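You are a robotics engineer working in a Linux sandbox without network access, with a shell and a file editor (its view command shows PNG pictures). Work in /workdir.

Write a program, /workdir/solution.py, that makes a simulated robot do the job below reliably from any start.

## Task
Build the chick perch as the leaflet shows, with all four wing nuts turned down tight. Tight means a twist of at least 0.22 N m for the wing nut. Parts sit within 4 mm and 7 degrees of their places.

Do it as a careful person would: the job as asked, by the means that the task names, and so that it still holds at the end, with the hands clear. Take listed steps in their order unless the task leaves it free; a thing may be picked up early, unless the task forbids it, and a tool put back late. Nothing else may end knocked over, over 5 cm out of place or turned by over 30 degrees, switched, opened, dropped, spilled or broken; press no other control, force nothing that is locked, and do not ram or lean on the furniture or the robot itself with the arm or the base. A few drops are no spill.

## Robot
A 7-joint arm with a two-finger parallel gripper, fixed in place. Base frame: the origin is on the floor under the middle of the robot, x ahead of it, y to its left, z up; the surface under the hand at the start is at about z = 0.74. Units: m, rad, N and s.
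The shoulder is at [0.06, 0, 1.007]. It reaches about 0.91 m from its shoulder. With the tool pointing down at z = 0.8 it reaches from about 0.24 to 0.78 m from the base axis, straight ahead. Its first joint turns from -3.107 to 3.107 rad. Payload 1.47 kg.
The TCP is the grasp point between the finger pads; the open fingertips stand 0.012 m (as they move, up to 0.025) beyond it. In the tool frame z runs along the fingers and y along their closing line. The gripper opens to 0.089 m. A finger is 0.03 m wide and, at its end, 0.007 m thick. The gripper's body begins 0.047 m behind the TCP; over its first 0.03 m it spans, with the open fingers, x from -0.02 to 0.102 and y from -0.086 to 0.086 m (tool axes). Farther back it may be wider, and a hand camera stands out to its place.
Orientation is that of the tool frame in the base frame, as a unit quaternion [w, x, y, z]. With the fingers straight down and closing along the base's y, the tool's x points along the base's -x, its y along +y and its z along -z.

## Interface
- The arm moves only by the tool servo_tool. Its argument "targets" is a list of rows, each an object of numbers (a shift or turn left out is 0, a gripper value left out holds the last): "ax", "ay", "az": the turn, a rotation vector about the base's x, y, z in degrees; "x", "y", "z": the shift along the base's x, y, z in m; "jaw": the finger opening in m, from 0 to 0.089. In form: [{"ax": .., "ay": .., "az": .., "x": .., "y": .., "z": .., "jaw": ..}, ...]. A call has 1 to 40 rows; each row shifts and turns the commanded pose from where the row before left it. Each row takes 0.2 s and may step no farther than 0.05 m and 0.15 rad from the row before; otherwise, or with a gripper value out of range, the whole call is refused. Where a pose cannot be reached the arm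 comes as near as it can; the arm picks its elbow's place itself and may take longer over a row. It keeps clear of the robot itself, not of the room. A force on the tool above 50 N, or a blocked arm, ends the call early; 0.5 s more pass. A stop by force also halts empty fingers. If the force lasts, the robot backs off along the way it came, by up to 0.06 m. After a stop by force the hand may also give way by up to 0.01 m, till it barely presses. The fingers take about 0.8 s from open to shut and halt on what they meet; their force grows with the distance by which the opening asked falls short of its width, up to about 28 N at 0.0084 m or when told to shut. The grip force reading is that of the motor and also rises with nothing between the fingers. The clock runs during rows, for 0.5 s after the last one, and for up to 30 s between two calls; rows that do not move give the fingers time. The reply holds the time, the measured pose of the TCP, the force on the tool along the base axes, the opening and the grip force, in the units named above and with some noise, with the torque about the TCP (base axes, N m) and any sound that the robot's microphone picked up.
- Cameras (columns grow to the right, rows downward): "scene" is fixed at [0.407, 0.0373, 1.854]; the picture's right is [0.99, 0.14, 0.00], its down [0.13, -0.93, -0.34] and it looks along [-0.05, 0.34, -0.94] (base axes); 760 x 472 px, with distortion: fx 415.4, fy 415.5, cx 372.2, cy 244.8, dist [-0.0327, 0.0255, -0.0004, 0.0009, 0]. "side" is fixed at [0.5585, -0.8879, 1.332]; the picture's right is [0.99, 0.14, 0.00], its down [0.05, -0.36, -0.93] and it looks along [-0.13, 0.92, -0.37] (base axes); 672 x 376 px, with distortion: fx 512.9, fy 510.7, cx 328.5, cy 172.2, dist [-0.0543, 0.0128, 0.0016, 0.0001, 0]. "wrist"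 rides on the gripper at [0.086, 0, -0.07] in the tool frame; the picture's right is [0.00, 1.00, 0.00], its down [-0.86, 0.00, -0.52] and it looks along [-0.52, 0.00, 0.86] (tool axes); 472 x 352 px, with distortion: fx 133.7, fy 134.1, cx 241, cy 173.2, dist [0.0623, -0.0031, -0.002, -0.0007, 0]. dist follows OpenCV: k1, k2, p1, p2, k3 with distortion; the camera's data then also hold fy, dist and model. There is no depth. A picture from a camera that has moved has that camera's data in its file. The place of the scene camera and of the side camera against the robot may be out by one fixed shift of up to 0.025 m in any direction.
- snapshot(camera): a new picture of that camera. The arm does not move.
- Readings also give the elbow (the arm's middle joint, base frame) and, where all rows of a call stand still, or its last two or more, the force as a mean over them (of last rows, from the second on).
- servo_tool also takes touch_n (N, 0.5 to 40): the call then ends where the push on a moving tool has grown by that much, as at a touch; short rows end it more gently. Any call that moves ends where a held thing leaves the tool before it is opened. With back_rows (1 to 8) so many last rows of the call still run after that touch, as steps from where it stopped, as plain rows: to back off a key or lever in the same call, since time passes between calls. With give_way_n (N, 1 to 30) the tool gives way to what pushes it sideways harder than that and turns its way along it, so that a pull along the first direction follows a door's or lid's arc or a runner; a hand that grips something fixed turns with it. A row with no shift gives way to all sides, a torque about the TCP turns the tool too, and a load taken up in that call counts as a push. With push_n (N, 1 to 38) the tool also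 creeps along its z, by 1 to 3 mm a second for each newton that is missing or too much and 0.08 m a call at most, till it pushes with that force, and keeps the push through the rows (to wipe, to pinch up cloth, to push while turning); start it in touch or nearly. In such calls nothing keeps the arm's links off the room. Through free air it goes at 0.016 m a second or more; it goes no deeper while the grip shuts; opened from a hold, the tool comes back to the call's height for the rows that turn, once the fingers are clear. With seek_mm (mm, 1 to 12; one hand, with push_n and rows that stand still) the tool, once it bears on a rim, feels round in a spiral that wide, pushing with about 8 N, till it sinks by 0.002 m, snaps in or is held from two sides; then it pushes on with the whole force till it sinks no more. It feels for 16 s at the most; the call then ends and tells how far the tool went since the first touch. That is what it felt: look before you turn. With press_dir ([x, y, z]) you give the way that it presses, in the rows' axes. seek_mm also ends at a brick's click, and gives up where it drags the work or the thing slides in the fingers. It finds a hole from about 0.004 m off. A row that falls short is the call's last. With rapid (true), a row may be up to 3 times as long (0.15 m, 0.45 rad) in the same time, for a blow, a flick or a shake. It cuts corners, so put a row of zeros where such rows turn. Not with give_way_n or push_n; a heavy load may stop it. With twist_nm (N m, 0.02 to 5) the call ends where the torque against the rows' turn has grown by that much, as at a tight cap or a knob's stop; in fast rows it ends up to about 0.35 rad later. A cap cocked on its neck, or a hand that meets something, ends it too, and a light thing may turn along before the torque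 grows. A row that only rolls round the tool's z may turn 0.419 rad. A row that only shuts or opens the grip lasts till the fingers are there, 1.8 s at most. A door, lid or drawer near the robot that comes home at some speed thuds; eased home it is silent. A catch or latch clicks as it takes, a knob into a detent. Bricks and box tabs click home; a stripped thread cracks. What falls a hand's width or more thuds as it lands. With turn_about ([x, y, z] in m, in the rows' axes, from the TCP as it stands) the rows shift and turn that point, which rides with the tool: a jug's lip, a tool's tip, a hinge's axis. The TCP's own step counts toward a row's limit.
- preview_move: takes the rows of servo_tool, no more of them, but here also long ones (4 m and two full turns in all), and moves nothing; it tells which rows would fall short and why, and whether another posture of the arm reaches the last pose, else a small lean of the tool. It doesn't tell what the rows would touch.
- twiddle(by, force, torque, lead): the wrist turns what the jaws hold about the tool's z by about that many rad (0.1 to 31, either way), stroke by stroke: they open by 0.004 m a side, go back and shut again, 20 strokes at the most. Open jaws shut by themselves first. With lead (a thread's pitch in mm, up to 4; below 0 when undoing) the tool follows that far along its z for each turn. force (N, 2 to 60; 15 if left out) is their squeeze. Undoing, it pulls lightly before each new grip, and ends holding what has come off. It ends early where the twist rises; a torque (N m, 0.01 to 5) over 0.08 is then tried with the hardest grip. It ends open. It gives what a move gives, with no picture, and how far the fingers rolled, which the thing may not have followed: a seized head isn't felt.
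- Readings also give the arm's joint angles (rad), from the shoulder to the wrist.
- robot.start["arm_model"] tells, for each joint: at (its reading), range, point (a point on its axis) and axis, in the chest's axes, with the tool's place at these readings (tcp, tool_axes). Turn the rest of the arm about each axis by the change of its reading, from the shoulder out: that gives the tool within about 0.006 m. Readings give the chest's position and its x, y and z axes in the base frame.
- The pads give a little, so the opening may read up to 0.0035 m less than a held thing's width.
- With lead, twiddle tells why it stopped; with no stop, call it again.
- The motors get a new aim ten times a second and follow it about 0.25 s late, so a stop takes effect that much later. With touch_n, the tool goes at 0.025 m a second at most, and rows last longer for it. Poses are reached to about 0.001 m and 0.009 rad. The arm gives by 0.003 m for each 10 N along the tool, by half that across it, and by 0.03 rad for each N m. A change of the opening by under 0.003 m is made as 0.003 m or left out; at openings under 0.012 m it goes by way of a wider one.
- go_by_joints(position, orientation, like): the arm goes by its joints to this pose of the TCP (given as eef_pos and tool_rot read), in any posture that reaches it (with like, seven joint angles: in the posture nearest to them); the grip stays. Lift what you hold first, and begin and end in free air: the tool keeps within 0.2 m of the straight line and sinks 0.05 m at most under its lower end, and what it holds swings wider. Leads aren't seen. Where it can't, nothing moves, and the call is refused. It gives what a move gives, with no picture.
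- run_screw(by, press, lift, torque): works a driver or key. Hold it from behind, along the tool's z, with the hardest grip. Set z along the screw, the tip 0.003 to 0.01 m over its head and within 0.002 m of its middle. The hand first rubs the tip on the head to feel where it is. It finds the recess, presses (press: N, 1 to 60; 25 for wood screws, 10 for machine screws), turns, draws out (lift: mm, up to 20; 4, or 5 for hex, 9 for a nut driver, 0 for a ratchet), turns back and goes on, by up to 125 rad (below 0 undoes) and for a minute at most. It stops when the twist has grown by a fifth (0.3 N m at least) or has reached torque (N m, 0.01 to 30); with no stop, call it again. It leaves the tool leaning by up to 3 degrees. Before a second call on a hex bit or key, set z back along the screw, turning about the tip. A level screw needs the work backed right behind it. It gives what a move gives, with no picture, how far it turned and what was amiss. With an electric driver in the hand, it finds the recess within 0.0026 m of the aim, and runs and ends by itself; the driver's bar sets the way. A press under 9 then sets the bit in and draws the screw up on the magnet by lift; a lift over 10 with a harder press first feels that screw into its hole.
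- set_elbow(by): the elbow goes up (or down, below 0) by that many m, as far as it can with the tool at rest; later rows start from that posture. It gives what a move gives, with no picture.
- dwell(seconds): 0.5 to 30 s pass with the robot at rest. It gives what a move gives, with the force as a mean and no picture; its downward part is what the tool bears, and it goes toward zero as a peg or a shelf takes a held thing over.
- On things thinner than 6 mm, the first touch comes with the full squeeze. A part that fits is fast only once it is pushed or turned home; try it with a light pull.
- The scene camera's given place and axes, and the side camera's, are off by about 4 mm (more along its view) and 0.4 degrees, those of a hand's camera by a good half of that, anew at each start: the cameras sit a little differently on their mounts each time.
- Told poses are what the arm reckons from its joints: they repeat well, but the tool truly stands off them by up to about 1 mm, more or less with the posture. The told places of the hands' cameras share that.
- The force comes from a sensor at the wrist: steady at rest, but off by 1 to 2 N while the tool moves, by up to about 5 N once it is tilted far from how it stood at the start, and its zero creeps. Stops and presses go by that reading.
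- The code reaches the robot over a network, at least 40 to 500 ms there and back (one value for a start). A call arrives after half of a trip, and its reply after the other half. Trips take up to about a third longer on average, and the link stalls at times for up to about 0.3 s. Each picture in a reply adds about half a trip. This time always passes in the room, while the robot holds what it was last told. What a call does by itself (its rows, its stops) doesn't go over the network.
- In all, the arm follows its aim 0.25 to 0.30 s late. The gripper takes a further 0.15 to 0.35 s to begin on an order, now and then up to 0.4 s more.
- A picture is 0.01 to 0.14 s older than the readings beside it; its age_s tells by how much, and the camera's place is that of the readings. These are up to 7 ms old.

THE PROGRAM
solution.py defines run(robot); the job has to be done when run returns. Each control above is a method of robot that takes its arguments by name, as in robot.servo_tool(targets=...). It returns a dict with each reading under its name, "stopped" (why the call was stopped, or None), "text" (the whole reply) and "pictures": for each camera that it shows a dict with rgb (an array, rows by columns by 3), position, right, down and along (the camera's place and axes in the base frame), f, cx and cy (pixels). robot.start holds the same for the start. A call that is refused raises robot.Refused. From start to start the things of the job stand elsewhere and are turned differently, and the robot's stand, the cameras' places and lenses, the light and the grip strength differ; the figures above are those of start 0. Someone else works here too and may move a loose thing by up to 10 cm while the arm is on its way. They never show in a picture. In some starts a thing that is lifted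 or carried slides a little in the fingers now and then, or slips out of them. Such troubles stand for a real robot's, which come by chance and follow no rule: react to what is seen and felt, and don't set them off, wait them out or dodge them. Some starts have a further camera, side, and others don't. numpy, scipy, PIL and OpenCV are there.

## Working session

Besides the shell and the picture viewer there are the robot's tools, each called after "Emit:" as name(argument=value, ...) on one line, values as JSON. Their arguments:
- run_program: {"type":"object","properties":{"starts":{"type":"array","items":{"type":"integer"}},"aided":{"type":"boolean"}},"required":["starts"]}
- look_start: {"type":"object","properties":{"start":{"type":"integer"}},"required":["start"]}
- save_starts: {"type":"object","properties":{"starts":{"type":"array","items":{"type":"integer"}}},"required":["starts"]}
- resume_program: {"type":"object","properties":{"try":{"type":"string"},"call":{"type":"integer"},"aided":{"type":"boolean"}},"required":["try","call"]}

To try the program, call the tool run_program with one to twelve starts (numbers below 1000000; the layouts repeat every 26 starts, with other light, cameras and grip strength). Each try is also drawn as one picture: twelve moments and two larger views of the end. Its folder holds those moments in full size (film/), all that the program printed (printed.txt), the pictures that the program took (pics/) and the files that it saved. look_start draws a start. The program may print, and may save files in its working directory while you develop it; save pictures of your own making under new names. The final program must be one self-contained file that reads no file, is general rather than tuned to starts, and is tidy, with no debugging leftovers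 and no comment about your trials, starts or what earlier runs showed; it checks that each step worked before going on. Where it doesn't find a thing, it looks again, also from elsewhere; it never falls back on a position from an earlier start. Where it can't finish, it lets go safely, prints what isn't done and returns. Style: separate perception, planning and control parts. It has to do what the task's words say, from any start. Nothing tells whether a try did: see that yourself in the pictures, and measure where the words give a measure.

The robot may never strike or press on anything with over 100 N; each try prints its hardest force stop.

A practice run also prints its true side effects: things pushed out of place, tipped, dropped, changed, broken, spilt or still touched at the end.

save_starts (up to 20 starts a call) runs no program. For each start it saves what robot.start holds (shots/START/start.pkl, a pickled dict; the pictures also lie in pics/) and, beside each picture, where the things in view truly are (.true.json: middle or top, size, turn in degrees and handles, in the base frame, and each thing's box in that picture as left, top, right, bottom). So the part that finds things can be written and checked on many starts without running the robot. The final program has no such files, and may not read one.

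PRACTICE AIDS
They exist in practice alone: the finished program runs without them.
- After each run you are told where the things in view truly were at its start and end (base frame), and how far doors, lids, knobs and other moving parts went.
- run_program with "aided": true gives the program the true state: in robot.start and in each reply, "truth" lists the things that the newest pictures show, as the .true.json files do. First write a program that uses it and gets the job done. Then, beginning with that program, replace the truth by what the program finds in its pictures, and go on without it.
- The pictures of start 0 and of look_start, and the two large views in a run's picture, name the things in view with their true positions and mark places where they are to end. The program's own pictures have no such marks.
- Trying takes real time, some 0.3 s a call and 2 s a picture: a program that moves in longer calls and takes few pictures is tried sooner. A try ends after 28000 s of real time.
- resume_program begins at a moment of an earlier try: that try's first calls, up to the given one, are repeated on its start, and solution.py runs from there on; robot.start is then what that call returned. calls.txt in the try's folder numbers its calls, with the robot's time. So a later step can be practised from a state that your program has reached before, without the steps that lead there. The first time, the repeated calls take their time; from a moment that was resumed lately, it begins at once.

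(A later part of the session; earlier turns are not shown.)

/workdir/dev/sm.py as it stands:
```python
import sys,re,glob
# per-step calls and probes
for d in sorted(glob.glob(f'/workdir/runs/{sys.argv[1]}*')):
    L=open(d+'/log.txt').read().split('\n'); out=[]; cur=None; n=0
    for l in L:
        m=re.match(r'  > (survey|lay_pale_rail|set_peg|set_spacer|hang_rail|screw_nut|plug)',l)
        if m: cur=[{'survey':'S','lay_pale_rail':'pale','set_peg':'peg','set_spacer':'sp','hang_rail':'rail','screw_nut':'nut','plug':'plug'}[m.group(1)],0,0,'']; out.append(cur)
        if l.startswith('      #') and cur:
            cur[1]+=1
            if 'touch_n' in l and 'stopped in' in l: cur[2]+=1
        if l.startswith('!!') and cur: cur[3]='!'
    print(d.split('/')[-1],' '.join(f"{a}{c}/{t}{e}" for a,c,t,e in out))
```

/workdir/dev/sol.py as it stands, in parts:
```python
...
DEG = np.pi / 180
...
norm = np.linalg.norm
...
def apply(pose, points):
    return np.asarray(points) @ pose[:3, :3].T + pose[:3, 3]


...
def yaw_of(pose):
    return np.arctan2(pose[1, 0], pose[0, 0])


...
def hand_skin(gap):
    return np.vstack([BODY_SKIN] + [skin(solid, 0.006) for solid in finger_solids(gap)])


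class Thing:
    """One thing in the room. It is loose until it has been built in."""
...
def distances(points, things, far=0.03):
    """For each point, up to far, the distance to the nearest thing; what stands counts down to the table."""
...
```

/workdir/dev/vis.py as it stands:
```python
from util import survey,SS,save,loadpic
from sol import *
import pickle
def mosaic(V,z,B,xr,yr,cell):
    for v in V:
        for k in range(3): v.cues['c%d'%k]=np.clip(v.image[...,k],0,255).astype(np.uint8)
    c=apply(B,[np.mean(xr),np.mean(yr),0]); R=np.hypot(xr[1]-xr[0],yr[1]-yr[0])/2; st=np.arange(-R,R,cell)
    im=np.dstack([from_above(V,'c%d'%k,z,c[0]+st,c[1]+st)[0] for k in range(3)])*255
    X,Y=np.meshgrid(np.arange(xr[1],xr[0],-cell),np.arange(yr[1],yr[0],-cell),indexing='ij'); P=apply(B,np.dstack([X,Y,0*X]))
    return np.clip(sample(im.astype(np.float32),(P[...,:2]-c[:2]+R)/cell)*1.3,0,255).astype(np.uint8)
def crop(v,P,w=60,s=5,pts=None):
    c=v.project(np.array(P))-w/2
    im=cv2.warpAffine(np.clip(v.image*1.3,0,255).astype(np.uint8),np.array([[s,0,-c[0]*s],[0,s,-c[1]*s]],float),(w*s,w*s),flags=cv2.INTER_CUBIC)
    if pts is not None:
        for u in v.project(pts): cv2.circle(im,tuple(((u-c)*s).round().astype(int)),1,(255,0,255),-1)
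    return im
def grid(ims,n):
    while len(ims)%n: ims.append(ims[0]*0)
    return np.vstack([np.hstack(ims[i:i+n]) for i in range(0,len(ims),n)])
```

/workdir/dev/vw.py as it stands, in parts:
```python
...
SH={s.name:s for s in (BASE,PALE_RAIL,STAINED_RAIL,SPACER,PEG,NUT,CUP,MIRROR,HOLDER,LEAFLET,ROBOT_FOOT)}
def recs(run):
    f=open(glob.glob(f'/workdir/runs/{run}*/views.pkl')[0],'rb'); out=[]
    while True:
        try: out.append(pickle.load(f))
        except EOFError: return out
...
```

Emit:
run_program(starts=[156,157,133,143], aided=true)

```text
start 156: the program ran to its end; ended at 1929 s after 827 calls; force stops 0; side effects: none; picture: runs/026_start156/film.png
truly, at the start (base frame, m): pale rail middle [0.161, 0.561, 0.749], turned 41.0 degrees; stained rail middle [0.104, 0.603, 0.749], turned 42.0 degrees; stained rail middle [0.052, 0.699, 0.749], turned 42.0 degrees; round spacer middle [0.64, 0.353, 0.762], turned -178.0 degrees; round spacer middle [0.514, -0.016, 0.762], turned -54.0 degrees; round spacer middle [0.703, 0.064, 0.762], turned -164.0 degrees; round spacer middle [0.253, 0.224, 0.762], turned 76.0 degrees; round spacer middle [0.586, 0.162, 0.762], turned 90.0 degrees; round spacer middle [0.475, 0.137, 0.762], turned 125.0 degrees; wooden peg middle [0.519, 0.324, 0.765], turned 5.0 degrees; wooden peg middle [0.608, 0.061, 0.767], turned -56.0 degrees; treat cup middle [0.647, 0.223, 0.784], turned -45.0 degrees; small mirror middle [0.7, 0.17, 0.806], turned 45.0 degrees; wing nut middle [0.415, 0.187, 0.75], turned -114.0 degrees; wing nut middle [0.661, 0.126, 0.75], turned -28.0 degrees; wing nut middle [0.39, 0.123, 0.75], turned -88.0 degrees
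truly, at the end (base frame, m): pale rail middle [0.27, 0.34, 0.779], turned 135.0 degrees; stained rail middle [0.329, 0.4, 0.832], turned 135.0 degrees; stained rail middle [0.39, 0.459, 0.877], turned -45.0 degrees; round spacer middle [0.479, 0.371, 0.8], turned -143.0 degrees; round spacer middle [0.302, 0.548, 0.8], turned 11.0 degrees; round spacer middle [0.479, 0.371, 0.845], turned -119.0 degrees; round spacer middle [0.242, 0.488, 0.8], turned 106.0 degrees; round spacer middle [0.302, 0.548, 0.845], turned 119.0 degrees; round spacer middle [0.419, 0.311, 0.8], turned -171.0 degrees; wooden peg middle [0.181, 0.428, 0.779], turned 163.0 degrees; wooden peg middle [0.358, 0.251, 0.779], turned -18.0 degrees; treat cup middle [0.33, 0.4, 0.846], turned 45.0 degrees; small mirror middle [0.39, 0.459, 0.913], turned -45.0 degrees; wing nut middle [0.241, 0.488, 0.852], turned -174.0 degrees; wing nut middle [0.478, 0.371, 0.897], turned 161.0 degrees; wing nut middle [0.418, 0.311, 0.852], turned -14.0 degrees
#131 peg cannot be got at
#137 peg cannot be got at
#143 peg cannot be got at
#149 peg cannot be got at
#155 peg cannot be got at
#269 arm does not get to its goal
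The chick perch is built.
cpu 192 s, views 252, calls 827

start 157: the program ran to its end; ended at 1299 s after 596 calls; force stops 0; side effects: none; picture: runs/026_start157/film.png
truly, at the start (base frame, m): pale rail middle [0.523, 0.379, 0.749], turned -5.0 degrees; stained rail middle [0.466, 0.452, 0.749], turned -2.0 degrees; stained rail middle [0.466, 0.592, 0.749], turned -168.0 degrees; round spacer middle [0.37, -0.092, 0.762], turned 99.0 degrees; round spacer middle [0.69, -0.259, 0.762], turned -168.0 degrees; round spacer middle [0.335, -0.309, 0.762], turned 122.0 degrees; round spacer middle [0.456, -0.225, 0.762], turned -41.0 degrees; round spacer middle [0.666, -0.335, 0.762], turned -70.0 degrees; round spacer middle [0.67, -0.179, 0.762], turned -126.0 degrees; wooden peg middle [0.533, -0.123, 0.77], turned -157.0 degrees; wooden peg middle [0.374, -0.219, 0.767], turned 104.0 degrees; treat cup middle [0.565, -0.2, 0.784], turned -90.0 degrees; small mirror middle [0.565, -0.275, 0.806], turned 0.0 degrees; wing nut middle [0.465, -0.099, 0.75], turned 95.0 degrees; wing nut middle [0.631, -0.265, 0.75], turned 91.0 degrees; wing nut middle [0.29, 0.043, 0.75], turned -53.0 degrees
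truly, at the end (base frame, m): pale rail middle [0.38, 0.152, 0.779], turned 90.0 degrees; stained rail middle [0.464, 0.15, 0.832], turned 90.0 degrees; stained rail middle [0.55, 0.15, 0.877], turned 90.0 degrees; round spacer middle [0.55, 0.275, 0.8], turned 139.0 degrees; round spacer middle [0.549, 0.025, 0.845], turned -153.0 degrees; round spacer middle [0.465, 0.276, 0.8], turned -164.0 degrees; round spacer middle [0.55, 0.275, 0.845], turned -11.0 degrees; round spacer middle [0.548, 0.025, 0.8], turned -50.0 degrees; round spacer middle [0.463, 0.026, 0.8], turned -80.0 degrees; wooden peg middle [0.38, 0.276, 0.779], turned -106.0 degrees; wooden peg middle [0.378, 0.026, 0.779], turned 134.0 degrees; treat cup middle [0.464, 0.15, 0.846], turned -1.0 degrees; small mirror middle [0.549, 0.15, 0.913], turned -90.0 degrees; wing nut middle [0.465, 0.275, 0.852], turned -26.0 degrees; wing nut middle [0.548, 0.025, 0.897], turned 130.0 degrees; wing nut middle [0.463, 0.025, 0.852], turned 135.0 degrees
The chick perch is built.
cpu 48 s, views 139, calls 596

start 133: the program ran to its end; ended at 1473 s after 572 calls; force stops 0; side effects: none; picture: runs/026_start133/film.png
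truly, at the start (base frame, m): pale rail middle [0.076, 0.606, 0.749], turned 39.0 degrees; stained rail middle [0.034, 0.705, 0.749], turned 45.0 degrees; stained rail middle [-0.068, 0.759, 0.749], turned 47.0 degrees; round spacer middle [0.425, 0.121, 0.762], turned -102.0 degrees; round spacer middle [0.316, 0.225, 0.762], turned -70.0 degrees; round spacer middle [0.753, 0.302, 0.762], turned 103.0 degrees; round spacer middle [0.443, 0.546, 0.762], turned -75.0 degrees; round spacer middle [0.541, 0.116, 0.762], turned 31.0 degrees; round spacer middle [0.649, 0.155, 0.762], turned -71.0 degrees; wooden peg middle [0.332, 0.634, 0.767], turned 6.0 degrees; wooden peg middle [0.562, 0.19, 0.767], turned 160.0 degrees; treat cup middle [0.576, 0.293, 0.784], turned -45.0 degrees; small mirror middle [0.629, 0.24, 0.806], turned 45.0 degrees; wing nut middle [0.481, 0.598, 0.75], turned -170.0 degrees; wing nut middle [0.585, 0.393, 0.75], turned -179.0 degrees; wing nut middle [0.678, 0.264, 0.75], turned -138.0 degrees
truly, at the end (base frame, m): pale rail middle [0.197, 0.41, 0.779], turned 135.0 degrees; stained rail middle [0.258, 0.47, 0.832], turned -45.0 degrees; stained rail middle [0.318, 0.529, 0.877], turned 135.0 degrees; round spacer middle [0.229, 0.619, 0.8], turned -40.0 degrees; round spacer middle [0.17, 0.559, 0.8], turned -40.0 degrees; round spacer middle [0.229, 0.618, 0.845], turned 149.0 degrees; round spacer middle [0.346, 0.382, 0.8], turned -60.0 degrees; round spacer middle [0.407, 0.442, 0.8], turned 60.0 degrees; round spacer middle [0.406, 0.443, 0.845], turned -41.0 degrees; wooden peg middle [0.109, 0.498, 0.779], turned -134.0 degrees; wooden peg middle [0.286, 0.322, 0.779], turned -152.0 degrees; treat cup middle [0.258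, 0.47, 0.846], turned 45.0 degrees; small mirror middle [0.318, 0.529, 0.913], turned -45.0 degrees; wing nut middle [0.406, 0.442, 0.897], turned -5.0 degrees; wing nut middle [0.346, 0.381, 0.852], turned -4.0 degrees; wing nut middle [0.169, 0.558, 0.852], turned 22.0 degrees
#460 arm does not get to its goal
#475 hand met something on its way to wing nut
The chick perch is built.
cpu 47 s, views 134, calls 572

start 143: the program ran to its end; ended at 1313 s after 587 calls; force stops 0; side effects: none; picture: runs/026_start143/film.png
truly, at the start (base frame, m): pale rail middle [0.547, 0.284, 0.749], turned -5.0 degrees; stained rail middle [0.51, 0.353, 0.749], turned 0.0 degrees; stained rail middle [0.507, 0.522, 0.749], turned -153.0 degrees; round spacer middle [0.425, -0.369, 0.762], turned 148.0 degrees; round spacer middle [0.321, -0.341, 0.762], turned 154.0 degrees; round spacer middle [0.813, -0.207, 0.762], turned -75.0 degrees; round spacer middle [0.435, -0.295, 0.762], turned -112.0 degrees; round spacer middle [0.336, 0.133, 0.762], turned -98.0 degrees; round spacer middle [0.471, -0.166, 0.762], turned -141.0 degrees; wooden peg middle [0.646, -0.188, 0.77], turned -117.0 degrees; wooden peg middle [0.694, 0.088, 0.767], turned 71.0 degrees; treat cup middle [0.615, -0.3, 0.784], turned -90.0 degrees; small mirror middle [0.615, -0.375, 0.806], turned 0.0 degrees; wing nut middle [0.34, -0.132, 0.75], turned 171.0 degrees; wing nut middle [0.524, -0.186, 0.75], turned -95.0 degrees; wing nut middle [0.696, -0.13, 0.75], turned -67.0 degrees
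truly, at the end (base frame, m): pale rail middle [0.43, 0.048, 0.779], turned 90.0 degrees; stained rail middle [0.516, 0.049, 0.832], turned 90.0 degrees; stained rail middle [0.601, 0.049, 0.877], turned 90.0 degrees; round spacer middle [0.602, -0.076, 0.8], turned -180.0 degrees; round spacer middle [0.601, -0.077, 0.845], turned -160.0 degrees; round spacer middle [0.601, 0.174, 0.845], turned -45.0 degrees; round spacer middle [0.516, -0.077, 0.8], turned -97.0 degrees; round spacer middle [0.601, 0.174, 0.8], turned -123.0 degrees; round spacer middle [0.516, 0.174, 0.8], turned -96.0 degrees; wooden peg middle [0.431, 0.174, 0.779], turned -72.0 degrees; wooden peg middle [0.431, -0.076, 0.779], turned 45.0 degrees; treat cup middle [0.516, 0.049, 0.846], turned 0.0 degrees; small mirror middle [0.601, 0.049, 0.913], turned -90.0 degrees; wing nut middle [0.516, -0.076, 0.852], turned -67.0 degrees; wing nut middle [0.601, -0.076, 0.897], turned 107.0 degrees; wing nut middle [0.516, 0.174, 0.852], turned 145.0 degrees
#279 stained rail is no longer where it was
#393 wing nut slipped out of fingers
The chick perch is built.
cpu 59 s, views 148, calls 587
```

```bash
cd /workdir/dev; python3 sm.py 026; cd ../runs; for d in 026*; do echo $d; grep -E "SEAT" $d/log.txt | awk '{printf "%s:%s ", $2, ($4=="score"?$5:$4)}'; echo; grep -E "GONE|SEARCH|SETBACK" $d/log.txt | cut -c1-140 | head -30; done
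```

```text
026_start133 S40/0 pale14/1 peg19/2 peg21/0 sp15/1 sp17/1 sp13/1 sp15/2 sp13/1 sp25/6 rail19/0 rail16/0 nut30/1 nut43/2 nut41/2 nut10/0! nut13/2! nut43/2 plug15/1 plug16/1
026_start143 S45/0 pale13/1 peg23/1 peg26/5 sp15/0 sp15/1 sp15/1 sp12/1 sp12/1 sp15/1 rail8/0! rail26/1 rail19/0 nut27/2 nut14/0! nut34/2 nut27/2 nut43/2 plug14/1 plug36/12
026_start156 S49/0 pale14/1 peg20/1 peg6/0! peg5/0! peg5/0! peg5/0! peg5/0! peg42/2 sp14/1 sp15/1 sp12/0! sp138/3 sp14/1 sp12/1 sp14/1 rail19/1 rail20/0 nut27/1 nut31/1 nut40/2 nut40/3 plug13/1 plug15/1
026_start157 S53/0 pale14/1 peg22/2 peg40/8 sp16/1 sp15/1 sp15/1 sp17/3 sp17/2 sp16/1 rail18/1 rail18/1 nut30/2 nut29/1 nut42/2 nut43/2 plug16/1 plug36/8
026_start133
pale:0.94 peg:0.67 peg:0.68 spacer:0.62 spacer:0.72 spacer:0.69 spacer:0.78 spacer:0.62 spacer:0.68 stained:0.85 stained:0.83 wing:0.85 wing:0.69 wing:0.77 wing:0.75 wing:0.79 wing:0.63 wing:0.69 wing:0.70 cup:0.63 mirror:0.95 
!! SETBACK the arm does not get to its goal
!! SETBACK the hand met something on its way to the wing nut
026_start143
pale:0.85 peg:0.72 peg:0.79 spacer:0.60 spacer:0.60 spacer:0.48 spacer:0.51 spacer:0.70 spacer:0.62 spacer:0.58 stained:0.74 stained:0.71 wing:0.90 wing:0.75 wing:0.80 wing:0.76 wing:0.89 wing:0.72 wing:0.81 wing:0.81 cup:0.77 mirror:0.86 
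!! SETBACK the stained rail is no longer where it was
    SEARCH stained rail score 0.75 at [589.4 336.8 748.7] lean 0 err[-0.6 -1.2 -0.3] yaw0.3 tilt0
    SEARCH stained rail score 0.77 at [589.7 336.8 748.7] lean 0 err[-0.3 -1.2 -0.3] yaw0.3 tilt0
!! SETBACK the wing nut slipped out of the fingers
    SEARCH wing nut score 0.67 at [ 694.1 -130.8  750.3] lean 0 err[ 0.1 -0.8  0.3] yaw0.2 tilt0
026_start156
pale:0.91 peg:0.78 peg:0.80 spacer:0.69 spacer:0.61 spacer:0.58 spacer:0.57 spacer:0.60 spacer:0.62 stained:0.84 stained:0.72 wing:0.79 wing:0.69 wing:0.87 wing:0.83 wing:0.85 wing:0.80 wing:0.65 wing:0.79 cup:0.67 mirror:0.89 
!! SETBACK the peg cannot be got at
!! SETBACK the peg cannot be got at
!! SETBACK the peg cannot be got at
!! SETBACK the peg cannot be got at
!! SETBACK the peg cannot be got at
    SEARCH peg score 0.29 at [520.6 322.6 764.3] lean 35 err[ 1.6 -1.4 -0.7] yaw0.0 tilt32
    SEARCH peg score 0.35 at [520.8 323.3 764.1] lean 33 err[ 1.8 -0.7 -0.9] yaw0.0 tilt32
!! SETBACK the arm does not get to its goal
    SEARCH spacer score 0.15 at [388.1 313.6 794.8] lean 90 err[ 1.1 -0.4 -1.2] yaw0.0 tilt90
    SEARCH spacer score 0.12 at [380.5 311.4 793.6] lean 90 err[-6.5 -2.6 -2.4] yaw0.0 tilt90
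    SEARCH spacer score 0.14 at [387.7 313.9 794.6] lean 90 err[ 0.7 -0.1 -1.4] yaw0.0 tilt90
    SEARCH spacer score 0.21 at [387.8 314.3 794.8] lean 91 err[ 0.8  0.3 -1.2] yaw0.0 tilt90
    SEARCH spacer score 0.17 at [388.2 313.3 795. ] lean 90 err[ 1.2 -0.7 -1. ] yaw0.0 tilt90
    SEARCH spacer score 0.15 at [388.2 312.8 794.8] lean 90 err[ 1.2 -1.2 -1.2] yaw0.0 tilt90
    SEARCH spacer score 0.16 at [388.1 313.5 795. ] lean 91 err[ 1.1 -0.5 -1. ] yaw0.0 tilt90
    SEARCH spacer score 0.14 at [396.  291.2 793.8] lean 90 err[  9.  -22.8  -2.2] yaw0.0 tilt90
    SEARCH spacer score 0.17 at [388.  314.1 794.7] lean 91 err[ 1.   0.1 -1.3] yaw0.0 tilt90
    SEARCH spacer score 0.11 at [273.2 512.2 794.1] lean 90 err[-27.8 -35.8  -5.9] yaw0.0 tilt0
    SEARCH spacer score 0.23 at [388.6 313.5 794.8] lean 92 err[ 1.6 -0.5 -1.2] yaw0.0 tilt90
    SEARCH spacer score 0.06 at [670.3 180.3 797.3] lean 90 notruth
    SEARCH spacer score 0.09 at [284.  515.3 794.1] lean 90 err[-17.  -32.7  -5.9] yaw0.0 tilt0
    SEARCH spacer score 0.10 at [690.7 200.8 797.5] lean 91 notruth
    SEARCH spacer score 0.11 at [683.6 196.  799.7] lean 82 notruth
    SEARCH spacer score 0.05 at [413.8 467.2 784.1] lean 40 notruth
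    SEARCH spacer score 0.06 at [576.4 320.2 797.2] lean 89 notruth
    SEARCH spacer score 0.05 at [-12.5 521.9 786.6] lean 41 notruth
    SEARCH spacer score 0.03 at [271.1 767.6 808.7] lean 68 notruth
026_start157
pale:0.89 peg:0.77 peg:0.62 spacer:0.74 spacer:0.67 spacer:0.66 spacer:0.68 spacer:0.61 spacer:0.63 stained:0.74 stained:0.54 wing:0.76 wing:0.73 wing:0.91 wing:0.76 wing:0.78 wing:0.75 wing:0.74 wing:0.76 cup:0.71 mirror:0.89 
```

```bash
cd /workdir/dev; grep -n "" ../runs/026_start156/log.txt | awk '/> set_peg/{f++} f>=1 && f<=2' | cut -c1-190 | sed -E 's/ +/ /g' | tail -45; echo ....; grep -n -B22 -A6 "arm does not get" ../runs/026_start156/log.txt | sed -E 's/ +/ /g' | cut -c1-260
```

```text
187: #112 servo 5 [-0.2 -0. 24.7 0. ] {'touch_n': 8} -> [608.1 60.5 826.2] F [-0.2, 0.3, 0.2] T [-0.03, -0.04, -0.01] g 0.0189 q [14 26 -8 5 3] 
188: > present pale rail t=234
189: #113 servo 18 [-285.2 155.9 59.1 44.8] -> [323.9 215.9 885.2] F [-0.47, 0.18, 0.01] T [-0.01, -0.02, -0.01] g 0.0189 q [ 35 -18 5 2 -7] 
190: view 42 #114
191: fit peg 1 score 0.60 moved [-0. 0. -1.5] [ 2.1 -1.2 0. ] err[ 0.4 -0.3 0.2] yaw0.0 tilt0
192: fit base 1 score 0.83 moved [-0. -0.3 0.3] [0. 0. 0.1] 
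193: fit pale rail 1 score 0.86 moved [-0.1 0.3 -0.1] [-0. 0. -0.] err[ 1. -0.8 -0.3] yaw-0.1 tilt0
194: #115 servo 7 [ 35.5 33.9 -26.4 0.1] -> [359. 250.5 858.8] F [-0.03, 0.3, 0.04] T [-0.02, -0.02, -0.01] g 0.0189 q [35 -6 4 4 -9] 
195: view 43 #116
196: fit peg 1 score 0.65 moved [-0. 0. 0.1] [-1.2 0.2 0. ] err[ 1. 0.1 -0.1] yaw0.0 tilt2
197: fit base 2 score 0.87 moved [-0.3 -0.1 0.2] [ 0. 0. -0.1] 
198: fit pale rail 2 score 0.88 moved [-0.1 -0.1 -0.1] [-0. 0. 0.1] err[ 0.9 -0.9 -0.2] yaw-0.2 tilt0
199: > work_in t=240
200: #117 servo 2 [-0.3 0.1 0. -0. ] -> [358.8 250.9 858.8] F [-0.1, 0.4, 0.3] T [-0.06, -0.03, 0.0] g 0.0189 q [35 -6 5 2 -7] 
201: #118 servo 2 [ 0.2 0. 0. -0. ] -> [358.9 250.7 858.8] F [0.0, 0.1, 0.2] T [-0.01, -0.02, 0.0] g 0.0189 q [35 -6 5 2 -7] 
202: #119 servo 27 [ 0. 0. -21.1 0. ] {'touch_n': 2.5} -> [359. 251. 837.4] F [-0.1, 0.1, 0.1] T [-0.02, -0.04, -0.01] g 0.0189 q [35 -3 5 2 -7] 
203: > work_in t=249
204: #120 servo 2 [-0.3 0.1 0. 0. ] -> [359. 251. 837.5] F [-0.1, 0.0, 0.2] T [-0.01, -0.03, -0.01] g 0.0189 q [35 -3 5 2 -7] 
205: #121 servo 2 [ 0.2 0. 0. -0. ] -> [359. 251. 837.5] F [-0.1, 0.2, 0.2] T [-0.03, -0.03, -0.01] g 0.0189 q [35 -3 5 2 -7] 
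206: #122 servo 9 [ 0. 0. -17. 0.] {'touch_n': 5} -> [358.5 250.8 820.2] F [-0.1, 0.1, 0.0] T [-0.02, -0.02, 0.01] g 0.0189 q [35 -1 5 2 -7] 
207: > let_go t=254
208: #123 servo 1 [0. 0. 0. 0.] [0.029900000000000003] -> [358.5 250.8 820.3] F [-0.13, 0.12, 0.15] T [-0.01, -0.05, 0.01] g 0.0294 q [35 -1 5 2 -7] 
209: #124 servo 6 [ 0.4 -0.4 29. 0. ] {'touch_n': 5} -> [359.6 250.5 849.1] F [-0.2, 0.1, 0.1] T [-0.01, -0.05, 0.0] g 0.0294 q [34 -5 5 2 -7] 
210: #125 servo 2 [-1. 0.3 1. 0.2] [0.0] -> [358.8 250.6 849.9] F [-0.4, 0.2, -0.1] T [-0.02, -0.07, 0.0] g 0.0 q [34 -5 5 1 -6] 
211: #126 servo 13 [ 0. 0. -25.8 0. ] {'touch_n': 14} -> [359.1 250.6 831. ] F [-0.4, 0.3, 1.3] T [-0.1, 0.0, 0.0] g 0.0 q [34 -2 6 1 -5] stopped in row 13: the force on the t
212: #127 servo 3 [ 0. 0. 20. 0.] [0.04] -> [358.4 250.3 850.6] F [0.0, 0.3, -0.1] T [-0.05, -0.02, 0.0] g 0.04 q [34 -5 6 1 -6] 
213: > confirm peg t=265
214: view 44 #128
215: SEAT peg score 0.78 at [357.7 249.8 779.5] lean 0 off [-0.3 -0.7 0.8] 1 err[-0.3 -1.2 0.5] yaw0.0 tilt0
216: > set_peg t=265
217: > fetch peg t=265
218: > locate peg t=265
219: #129 servo 1 [0. 0. 0. 0.] [0.089] -> [358.4 250.3 850.6] F [-0.11, 0.43, -0.08] T [-0.08, -0.05, 0.0] g 0.089 q [34 -5 6 1 -6] 
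220: #130 servo 13 [215. -69.8 -15.7 -25.6] -> [573.5 180.8 834.8] F [-0.16, 0.37, -0.3] T [-0.04, -0.08, -0.01] g 0.089 q [23 18 -3 2 -2] 
221: view 45 #131
222: fit peg 1 score 0.41 moved [ 3.3 2.3 -0. ] [-0. 0. -0.] notruth
223: fit peg 1 score 0.28 moved [ 1.4 2.5 -0. ] [-0. 0. -0.] notruth
224: spot peg [0.23]
225: > drag_out peg t=273
226:!! SETBACK the peg cannot be got at
227: > recover t=273
228: #132 servo 10 [ 0. 0. 40. 0.] {'touch_n': 6} -> [573.6 180.4 874.8] F [-0.3, 0.5, -0.1] T [-0.07, -0.05, -0.02] g 0.089 q [23 14 -3 1 -1] 
229: #133 servo 20 [-155. -54.9 215.3 -0. ] -> [ 418.4 125.1 1090. ] F [-0.45, 0.0, -0.05] T [-0.01, -0.05, 0.0] g 0.089 q [ 24 -19 -4 -1 1] 
230: #134 servo 2 [0. 0. 0. 0.] [0.089] -> [ 418.5 125.1 1090. ] F [-0.1, 0.2, -0.02] T [-0.02, -0.05, 0.0] g 0.089 q [ 24 -19 -4 -1 1] 
231: #135 go_by 0 [0. 0. 0. 0.] {'position': [0.4376663562161663, 0.1317881761858923, 1.09], 'orientation': [np.float64(6.037157664679104e-17), np.float64(0.9859426683485242), np.float
....
477- grasp cost 0.0 open 51 lean 0
478- grasp cost 0.0 open 51 lean 0
479- grasp cost 0.0 open 50 lean 0
480- grasp cost 0.0 open 51 lean 0
481- > locate spacer t=638
482- #260 servo 1 [0. 0. 0. 0.] [0.089] -> [302.4 548.2 881.1] F [-0.02, 0.08, -0.29] T [-0.02, -0.02, 0.0] g 0.089 q [ 47 32 25 -14 15] 
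483- #261 servo 27 [ 105.6 -434.1 -50.4 -41.6] -> [407.7 114.3 831.1] F [0.02, 0.25, -0.64] T [-0.01, -0.07, 0.0] g 0.089 q [ 13 -11 6 2 -2] 
484- view 79 #262
485- fit spacer 1 score 0.88 moved [-0.8 -0.6 -0.2] [ 0. -0. 0.] err[ 0.9 -0.5 -0.8] yaw0.0 tilt0
486- spot spacer [0.86]
487- grasp cost 0.0 open 51 lean 0
488- > take spacer t=647
489- #263 servo 1 [0. 0. 0. 0.] [0.051] -> [407.7 114.3 831.2] F [-0.2, 0.0, -0.43] T [0.03, -0.05, 0.01] g 0.0509 q [ 13 -11 6 2 -2] 
490- #264 servo 8 [ 68.1 22.1 -16.4 -3.2] -> [476.4 136.4 814.5] F [0.09, 0.06, -0.48] T [-0.01, 0.0, 0.01] g 0.0509 q [12 8 6 -2 4] 
491- view 80 #265
492- fit spacer 2 score 0.86 moved [ 0. -0. -0.2] [-0. -0. 0.] err[ 0.9 -0.5 -1. ] yaw0.0 tilt0
493- fit spacer 1 score 0.84 moved [-0. -0. -0.] [ 0. -0. 0.] err[ 0.9 -0.5 -1. ] yaw0.0 tilt0
494- #266 servo 11 [ 0. -0. -30.3 0. ] {'touch_n': 4} -> [476. 136.6 783.5] F [0.3, 0.2, -0.4] T [-0.03, 0.04, 0.01] g 0.0509 q [12 13 6 -3 5] 
495- #267 servo 1 [0. 0. 0. 0.] [0.0] -> [476. 136.6 783.7] F [0.19, 0.27, -0.26] T [-0.02, 0.02, 0.01] g 0.0346 q [12 13 6 -3 5] 
496- #268 servo 6 [-0. -0. 25. 0.] {'touch_n': 8} -> [476.1 137. 808.6] F [-0.2, 0.0, -0.8] T [-0.01, -0.03, 0.01] g 0.0346 q [12 9 6 -2 5] 
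497- > present base t=658
498- #269 servo 15 [-105.9 161.4 117.7 -0.1] -> [375.5 292.2 925.9] F [-0.2, 0.2, -0.4] T [-0.04, -0.03, 0.0] g 0.0144 q [24 -5 18 2 27] stopped in row 13: the held thing left the tool; the command 
499:!! SETBACK the arm does not get to its goal
500- > recover t=662
501- #270 servo 10 [ 0. 0. 40. 0.] {'touch_n': 6} -> [375.6 292.7 966.7] F [0.3, 0.1, -0.3] T [-0.01, 0.02, 0.0] g 0.0 q [24 -7 18 3 26] 
502- #271 servo 14 [-36.4 -34.4 123.5 28. ] -> [ 338.8 257.7 1089.6] F [0.2, 0.1, -0.5] T [-0.04, 0.03, 0.01] g 0.0 q [ 27 -20 13 4 -5] 
503- #272 servo 2 [0. 0. 0.4 0. ] [0.089] -> [ 338.9 257.9 1089.7] F [0.1, 0.3, -0.6] T [-0.06, 0.01, 0.01] g 0.089 q [ 27 -20 13 4 -5] 
504- #273 go_by 0 [0. 0. 0. 0.] {'position': [0.35368307688624234, 0.2715699732124844, 1.09], 'orientation': [np.float64(5.70185819664059e-17), np.float64(0.9311841096731639), np.float64(0.3645492475540131), np.float64(2.2322203457429907e-17)], 'like': [np.flo
505- > set_spacer t=671
```

```bash
cd /workdir/dev; grep -n -B16 -A50 "arm does not get" ../runs/026_start133/log.txt | sed -E 's/ +/ /g' | cut -c1-240
```

```text
805- view 111 #453
806- SEAT wing nut score 0.63 at [405.8 442.2 897.2] lean 0 off [-0.2 -0.2 -0.5] 1 err[-0.2 0.2 0.2] yaw1.2 tilt0
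807- > screw_nut t=1160
808- > fetch wing nut t=1160
809- > locate wing nut t=1160
810- #454 servo 1 [0. 0. 0. 0.] [0.089] -> [406.5 441.5 947.5] F [0.26, -0.16, -0.47] T [0.02, -0.01, 0.0] g 0.0886 q [56 18 -5 1 74] 
811- #455 servo 30 [ -16.9 -223.4 -137.5 109.3] -> [389.6 218.3 809.6] F [0.86, 0.05, -0.76] T [0.03, 0.06, 0.02] g 0.0886 q [ 45 0 -13 18 -71] 
812- view 112 #456
813- fit wing nut 1 score 0.96 moved [ 0.5 -0.1 -0. ] [-0. 0. 1.9] notruth
814- spot wing nut [0.62]
815- grasp cost 0.7 open 27 lean 0
816- > take wing nut t=1170
817- #457 servo 1 [0. 0. 0. 0.] [0.027] -> [389.7 218.3 809.8] F [0.47, -0.11, -0.6] T [0.01, 0.06, 0.01] g 0.0263 q [ 45 0 -13 18 -71] 
818- #458 servo 21 [ 5.5 72.2 -15.5 -64. ] -> [396.8 291.5 799.5] F [0.0, -2.79, 9.14] T [0.6, 0.34, 0.07] g 0.0274 q [ 53 12 -12 6 13] 
819- #459 servo 10 [-1.5 -0.1 -4.8 -0.2] -> [396.7 291.8 799.4] F [-1.34, -5.46, 17.17] T [1.18, 0.53, 0.2] g 0.0277 q [ 52 12 -11 6 14] 
820- #460 servo 10 [-1.4 -0.4 -4.7 -0. ] -> [396.2 292.4 800.1] F [-3.14, -7.16, 26.41] T [1.68, 0.74, 0.34] g 0.0284 q [ 51 11 -10 5 14] 
821:!! SETBACK the arm does not get to its goal
822- > recover t=1184
823- #461 servo 10 [ 0. 0. 40. 0.] {'touch_n': 6} -> [392.2 290. 825.3] F [0.3, -0.2, -0.8] T [0.0, 0.04, 0.0] g 0.0263 q [ 53 8 -12 0 20] 
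824- #462 servo 22 [-46.5 -40.7 264.1 19. ] -> [ 345.5 249.9 1088.5] F [0.12, -0.35, -0.35] T [0.05, 0.01, 0.0] g 0.0263 q [ 57 -20 -13 -5 5] 
825- #463 servo 2 [0. 0. 1.5 0. ] [0.089] -> [ 345.7 249.9 1090.5] F [0.1, -0.2, -0.6] T [0.01, 0.03, 0.0] g 0.0889 q [ 57 -20 -13 -5 5] 
826- #464 go_by 0 [0. 0. 0. 0.] {'position': [0.3610763699714723, 0.2633496144762721, 1.09], 'orientation': [np.float64(5.732162943257598e-17), np.float64(0.9361332503785667), np.float64(0.351645471370896), np.float64(2.15320750474515e-17)]
827- > screw_nut t=1196
828- > fetch wing nut t=1196
829- > locate wing nut t=1196
830- #465 servo 24 [ 28. -45. -281. 44.8] -> [388.5 217.5 808.4] F [0.69, -0.01, -0.76] T [-0.01, 0.04, 0.0] g 0.0889 q [ 46 0 -14 18 -70] 
831- view 113 #466
832- fit wing nut 1 score 0.96 moved [-0. 0. -0.] [-0. 0. 1.8] notruth
833- spot wing nut [0.65]
834- grasp cost 0.7 open 27 lean 0
835- > take wing nut t=1201
836- #467 servo 1 [0. 0. 0. 0.] [0.027] -> [388.6 217.5 808.7] F [0.32, -0.13, -0.44] T [-0.05, 0.04, 0.0] g 0.0263 q [ 46 0 -14 18 -70] 
837- #468 servo 21 [ 5.6 72.8 -14.9 -63.9] -> [396.5 289.7 796.5] F [2.68, -3.2, 4.4] T [0.44, 0.36, -0.03] g 0.0263 q [ 53 12 -12 6 14] 
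838- view 114 #469
839- fit wing nut 2 score 0.87 moved [-0.3 0. 0.2] [-0. -0. -0.] notruth
840- fit wing nut 1 score 0.79 moved [-0.1 -0. 0.1] [-0. -0. 0.] notruth
841- #470 servo 2 [-1.5 0.6 0. -0. ] -> [396.2 289.7 796.4] F [4.2, -4.0, 3.8] T [0.46, 0.33, -0.11] g 0.0263 q [ 53 12 -12 6 14] 
842- #471 servo 2 [-1.2 0.6 0. -0. ] -> [396.1 289.5 796.9] F [6.4, -5.5, 4.4] T [0.53, 0.45, -0.17] g 0.0259 q [ 53 12 -13 5 16] 
843- #472 servo 10 [ -1.1 0.8 -27.2 0. ] {'touch_n': 4} -> [396.2 289.5 796.5] F [0.6, -0.5, -0.3] T [0.01, 0.07, 0.01] g 0.0263 q [ 53 12 -12 6 15] stopped in row 3: the force on the tool changed by as much a 
844- #473 servo 9 [ -1.2 0.8 -26.8 0. ] {'touch_n': 4} -> [396.8 289.4 787.2] F [0.7, -1.5, -1.0] T [0.05, 0.05, 0.02] g 0.0263 q [ 53 13 -12 6 15] stopped in row 5: the force on the tool changed by as much a 
845- #474 servo 1 [0. 0. 0. 0.] [0.027] -> [396.6 289.3 787.6] F [1.64, -0.93, -1.12] T [0.02, 0.13, -0.09] g 0.0263 q [ 53 13 -12 6 15] 
846- #475 servo 6 [-0. 0. 25.2 0. ] {'touch_n': 8} -> [395.4 290. 812.9] F [0.7, 0.0, -0.6] T [-0.02, 0.11, 0.0] g 0.0263 q [ 53 10 -12 4 16] 
847-!! SETBACK the hand met something on its way to the wing nut
848- > recover t=1219
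849- #476 servo 10 [ 0. 0. 40. 0.] {'touch_n': 6} -> [396.3 290.1 853.5] F [0.5, -0.6, -0.5] T [0.08, 0.07, -0.01] g 0.0263 q [ 53 5 -12 2 18] 
850- #477 servo 20 [-48.3 -41.7 237.1 19.5] -> [ 347.9 248.3 1089.4] F [0.52, -0.49, -0.57] T [0.05, 0.05, 0.0] g 0.0263 q [ 56 -19 -12 -4 4] 
851- #478 servo 2 [0. 0. 0.6 0. ] [0.089] -> [ 348.2 248.5 1090.6] F [0.5, -0.2, -0.7] T [0.01, 0.08, 0.0] g 0.0889 q [ 56 -19 -12 -4 4] 
852- #479 go_by 0 [0. 0. 0. 0.] {'position': [0.36293709520325423, 0.2612070373282743, 1.09], 'orientation': [np.float64(5.739764763055925e-17), np.float64(0.9373747217650302), np.float64(0.348322596160416), np.float64(2.1328607622927478e-1
853- > screw_nut t=1230
854- > fetch wing nut t=1230
855- > locate wing nut t=1230
856- #480 servo 24 [ 26.2 -42.2 -280.7 44.8] -> [389.2 218.5 808.9] F [0.61, -0.12, -0.82] T [-0.01, 0.07, 0.01] g 0.0889 q [ 45 0 -14 19 -70] 
857- view 115 #481
858- fit wing nut 1 score 0.94 moved [ 0.3 -0.1 0. ] [-0. -0. 1.6] notruth
859- spot wing nut [0.65]
860- grasp cost 0.7 open 20 lean 0
861- > take wing nut t=1236
862- #482 servo 1 [0. 0. 0. 0.] [0.02] -> [389.2 218.4 809. ] F [0.16, -0.2, -0.46] T [0.03, 0.05, 0.01] g 0.0202 q [ 45 0 -14 19 -70] 
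863- #483 servo 24 [ 17.3 72.6 -15. 95.3] -> [406.6 291. 794.3] F [0.61, -0.26, -0.84] T [0.01, 0.08, 0.01] g 0.0202 q [ 49 14 -9 4 -144] 
864- view 116 #484
865- fit wing nut 2 score 0.90 moved [-0.1 0.2 -0.1] [-0. -0. 0.3] notruth
866- fit wing nut 1 score 0.88 moved [-0.1 0.2 -0.1] [-0. -0. -0.] notruth
867- #485 servo 2 [-0.2 0.2 0. 0.3] -> [406.3 292.1 794.3] F [0.2, -0.1, -0.5] T [0.0, 0.04, 0.01] g 0.0202 q [ 49 14 -9 4 -144] 
868- #486 servo 6 [ 0. -0.2 -17. 0. ] {'touch_n': 4} -> [406.7 292.1 777.1] F [0.4, 0.0, -0.5] T [-0.02, 0.06, 0.0] g 0.0202 q [ 49 16 -8 4 -145] 
869- #487 servo 1 [0. 0. 0. 0.] [0.0] -> [406.7 292.1 777.2] F [0.44, -0.03, -0.28] T [0.01, 0.1, -0.01] g 0.004 q [ 49 16 -8 4 -145] 
870- #488 servo 6 [ 0. -0.2 25. 0. ] {'touch_n': 8} -> [406.4 291.7 802.2] F [0.8, 0.0, -0.5] T [-0.03, 0.13, 0.0] g 0.004 q [ 49 13 -8 3 -144] 
871- > set_down t=1253
```

```bash
cd /workdir/dev; cat > q1.py <<'E'
from vw import *
R=recs('026_start133'); r=R[114]; T=r['tool']; print(T.round(3), r['gap'])
for n,p,l in r['things']:
    if norm(p[:2,3]-T[:2,3])<0.3: print(n,l,p[:3,3].round(4),round(yaw_of(p)/DEG,1))
F=np.array([-3.14,-7.16,26.41]); M=np.array([1.68,.74,.34])
r0=np.cross(F,M)/F.dot(F); 
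for z in (0.03,0.04,0.05,0.06): 
    p=r0+F*(z-r0[2])/F[2]; print(z,(p+[.3962,.2924,.8001]).round(4),(T[:3,:3].T@p).round(4))
th=[Thing(SH[n],p) for n,p,l in r['things']]
pts=apply(T,hand_skin(0.027)); d=distances(pts,th); i=d.argmin(); print(d[i],pts[i],hand_skin(0.027)[i])
E
python3 q1.py; python3 vw.py 026_start133 113 114
```

```text
[[ 0.93   0.367 -0.009  0.396]
 [ 0.368 -0.93   0.013  0.29 ]
 [-0.003 -0.015 -1.     0.796]
 [ 0.     0.     0.     1.   ]] 0.0263
base False [0.2575 0.4703 0.7405] 45.2
pale rail False [0.1969 0.4104 0.7701] 135.4
stained rail False [0.2583 0.4707 0.8235] -44.8
stained rail False [0.3176 0.5312 0.8685] 135.5
mirror True [0.6299 0.2406 0.7631] 45.0
cup True [0.5762 0.2952 0.7626] 45.0
holder False [0.5765 0.294  0.74  ] 45.0
spacer False [0.4064 0.4431 0.8235] 30.2
spacer False [0.3461 0.3828 0.7785] 15.2
spacer False [0.4051 0.4418 0.7785] 30.2
peg False [0.2857 0.3222 0.7522] 45.5
wing nut False [0.3453 0.3822 0.8425] -3.1
wing nut False [0.4058 0.4422 0.8875] -3.8
wing nut True [0.3947 0.2909 0.7407] 1.8
0.03 [0.3652 0.3476 0.8301] [-0.0086 -0.0632 -0.029 ]
0.04 [0.364  0.3449 0.8401] [-0.0108 -0.0613 -0.0391]
0.05 [0.3628 0.3422 0.8501] [-0.0129 -0.0593 -0.0491]
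0.06 [0.3616 0.3395 0.8601] [-0.015  -0.0574 -0.0591]
0.007075116581074293 [0.36818363 0.33714565 0.8283658 ] [-0.009      -0.055      -0.03102154]
```

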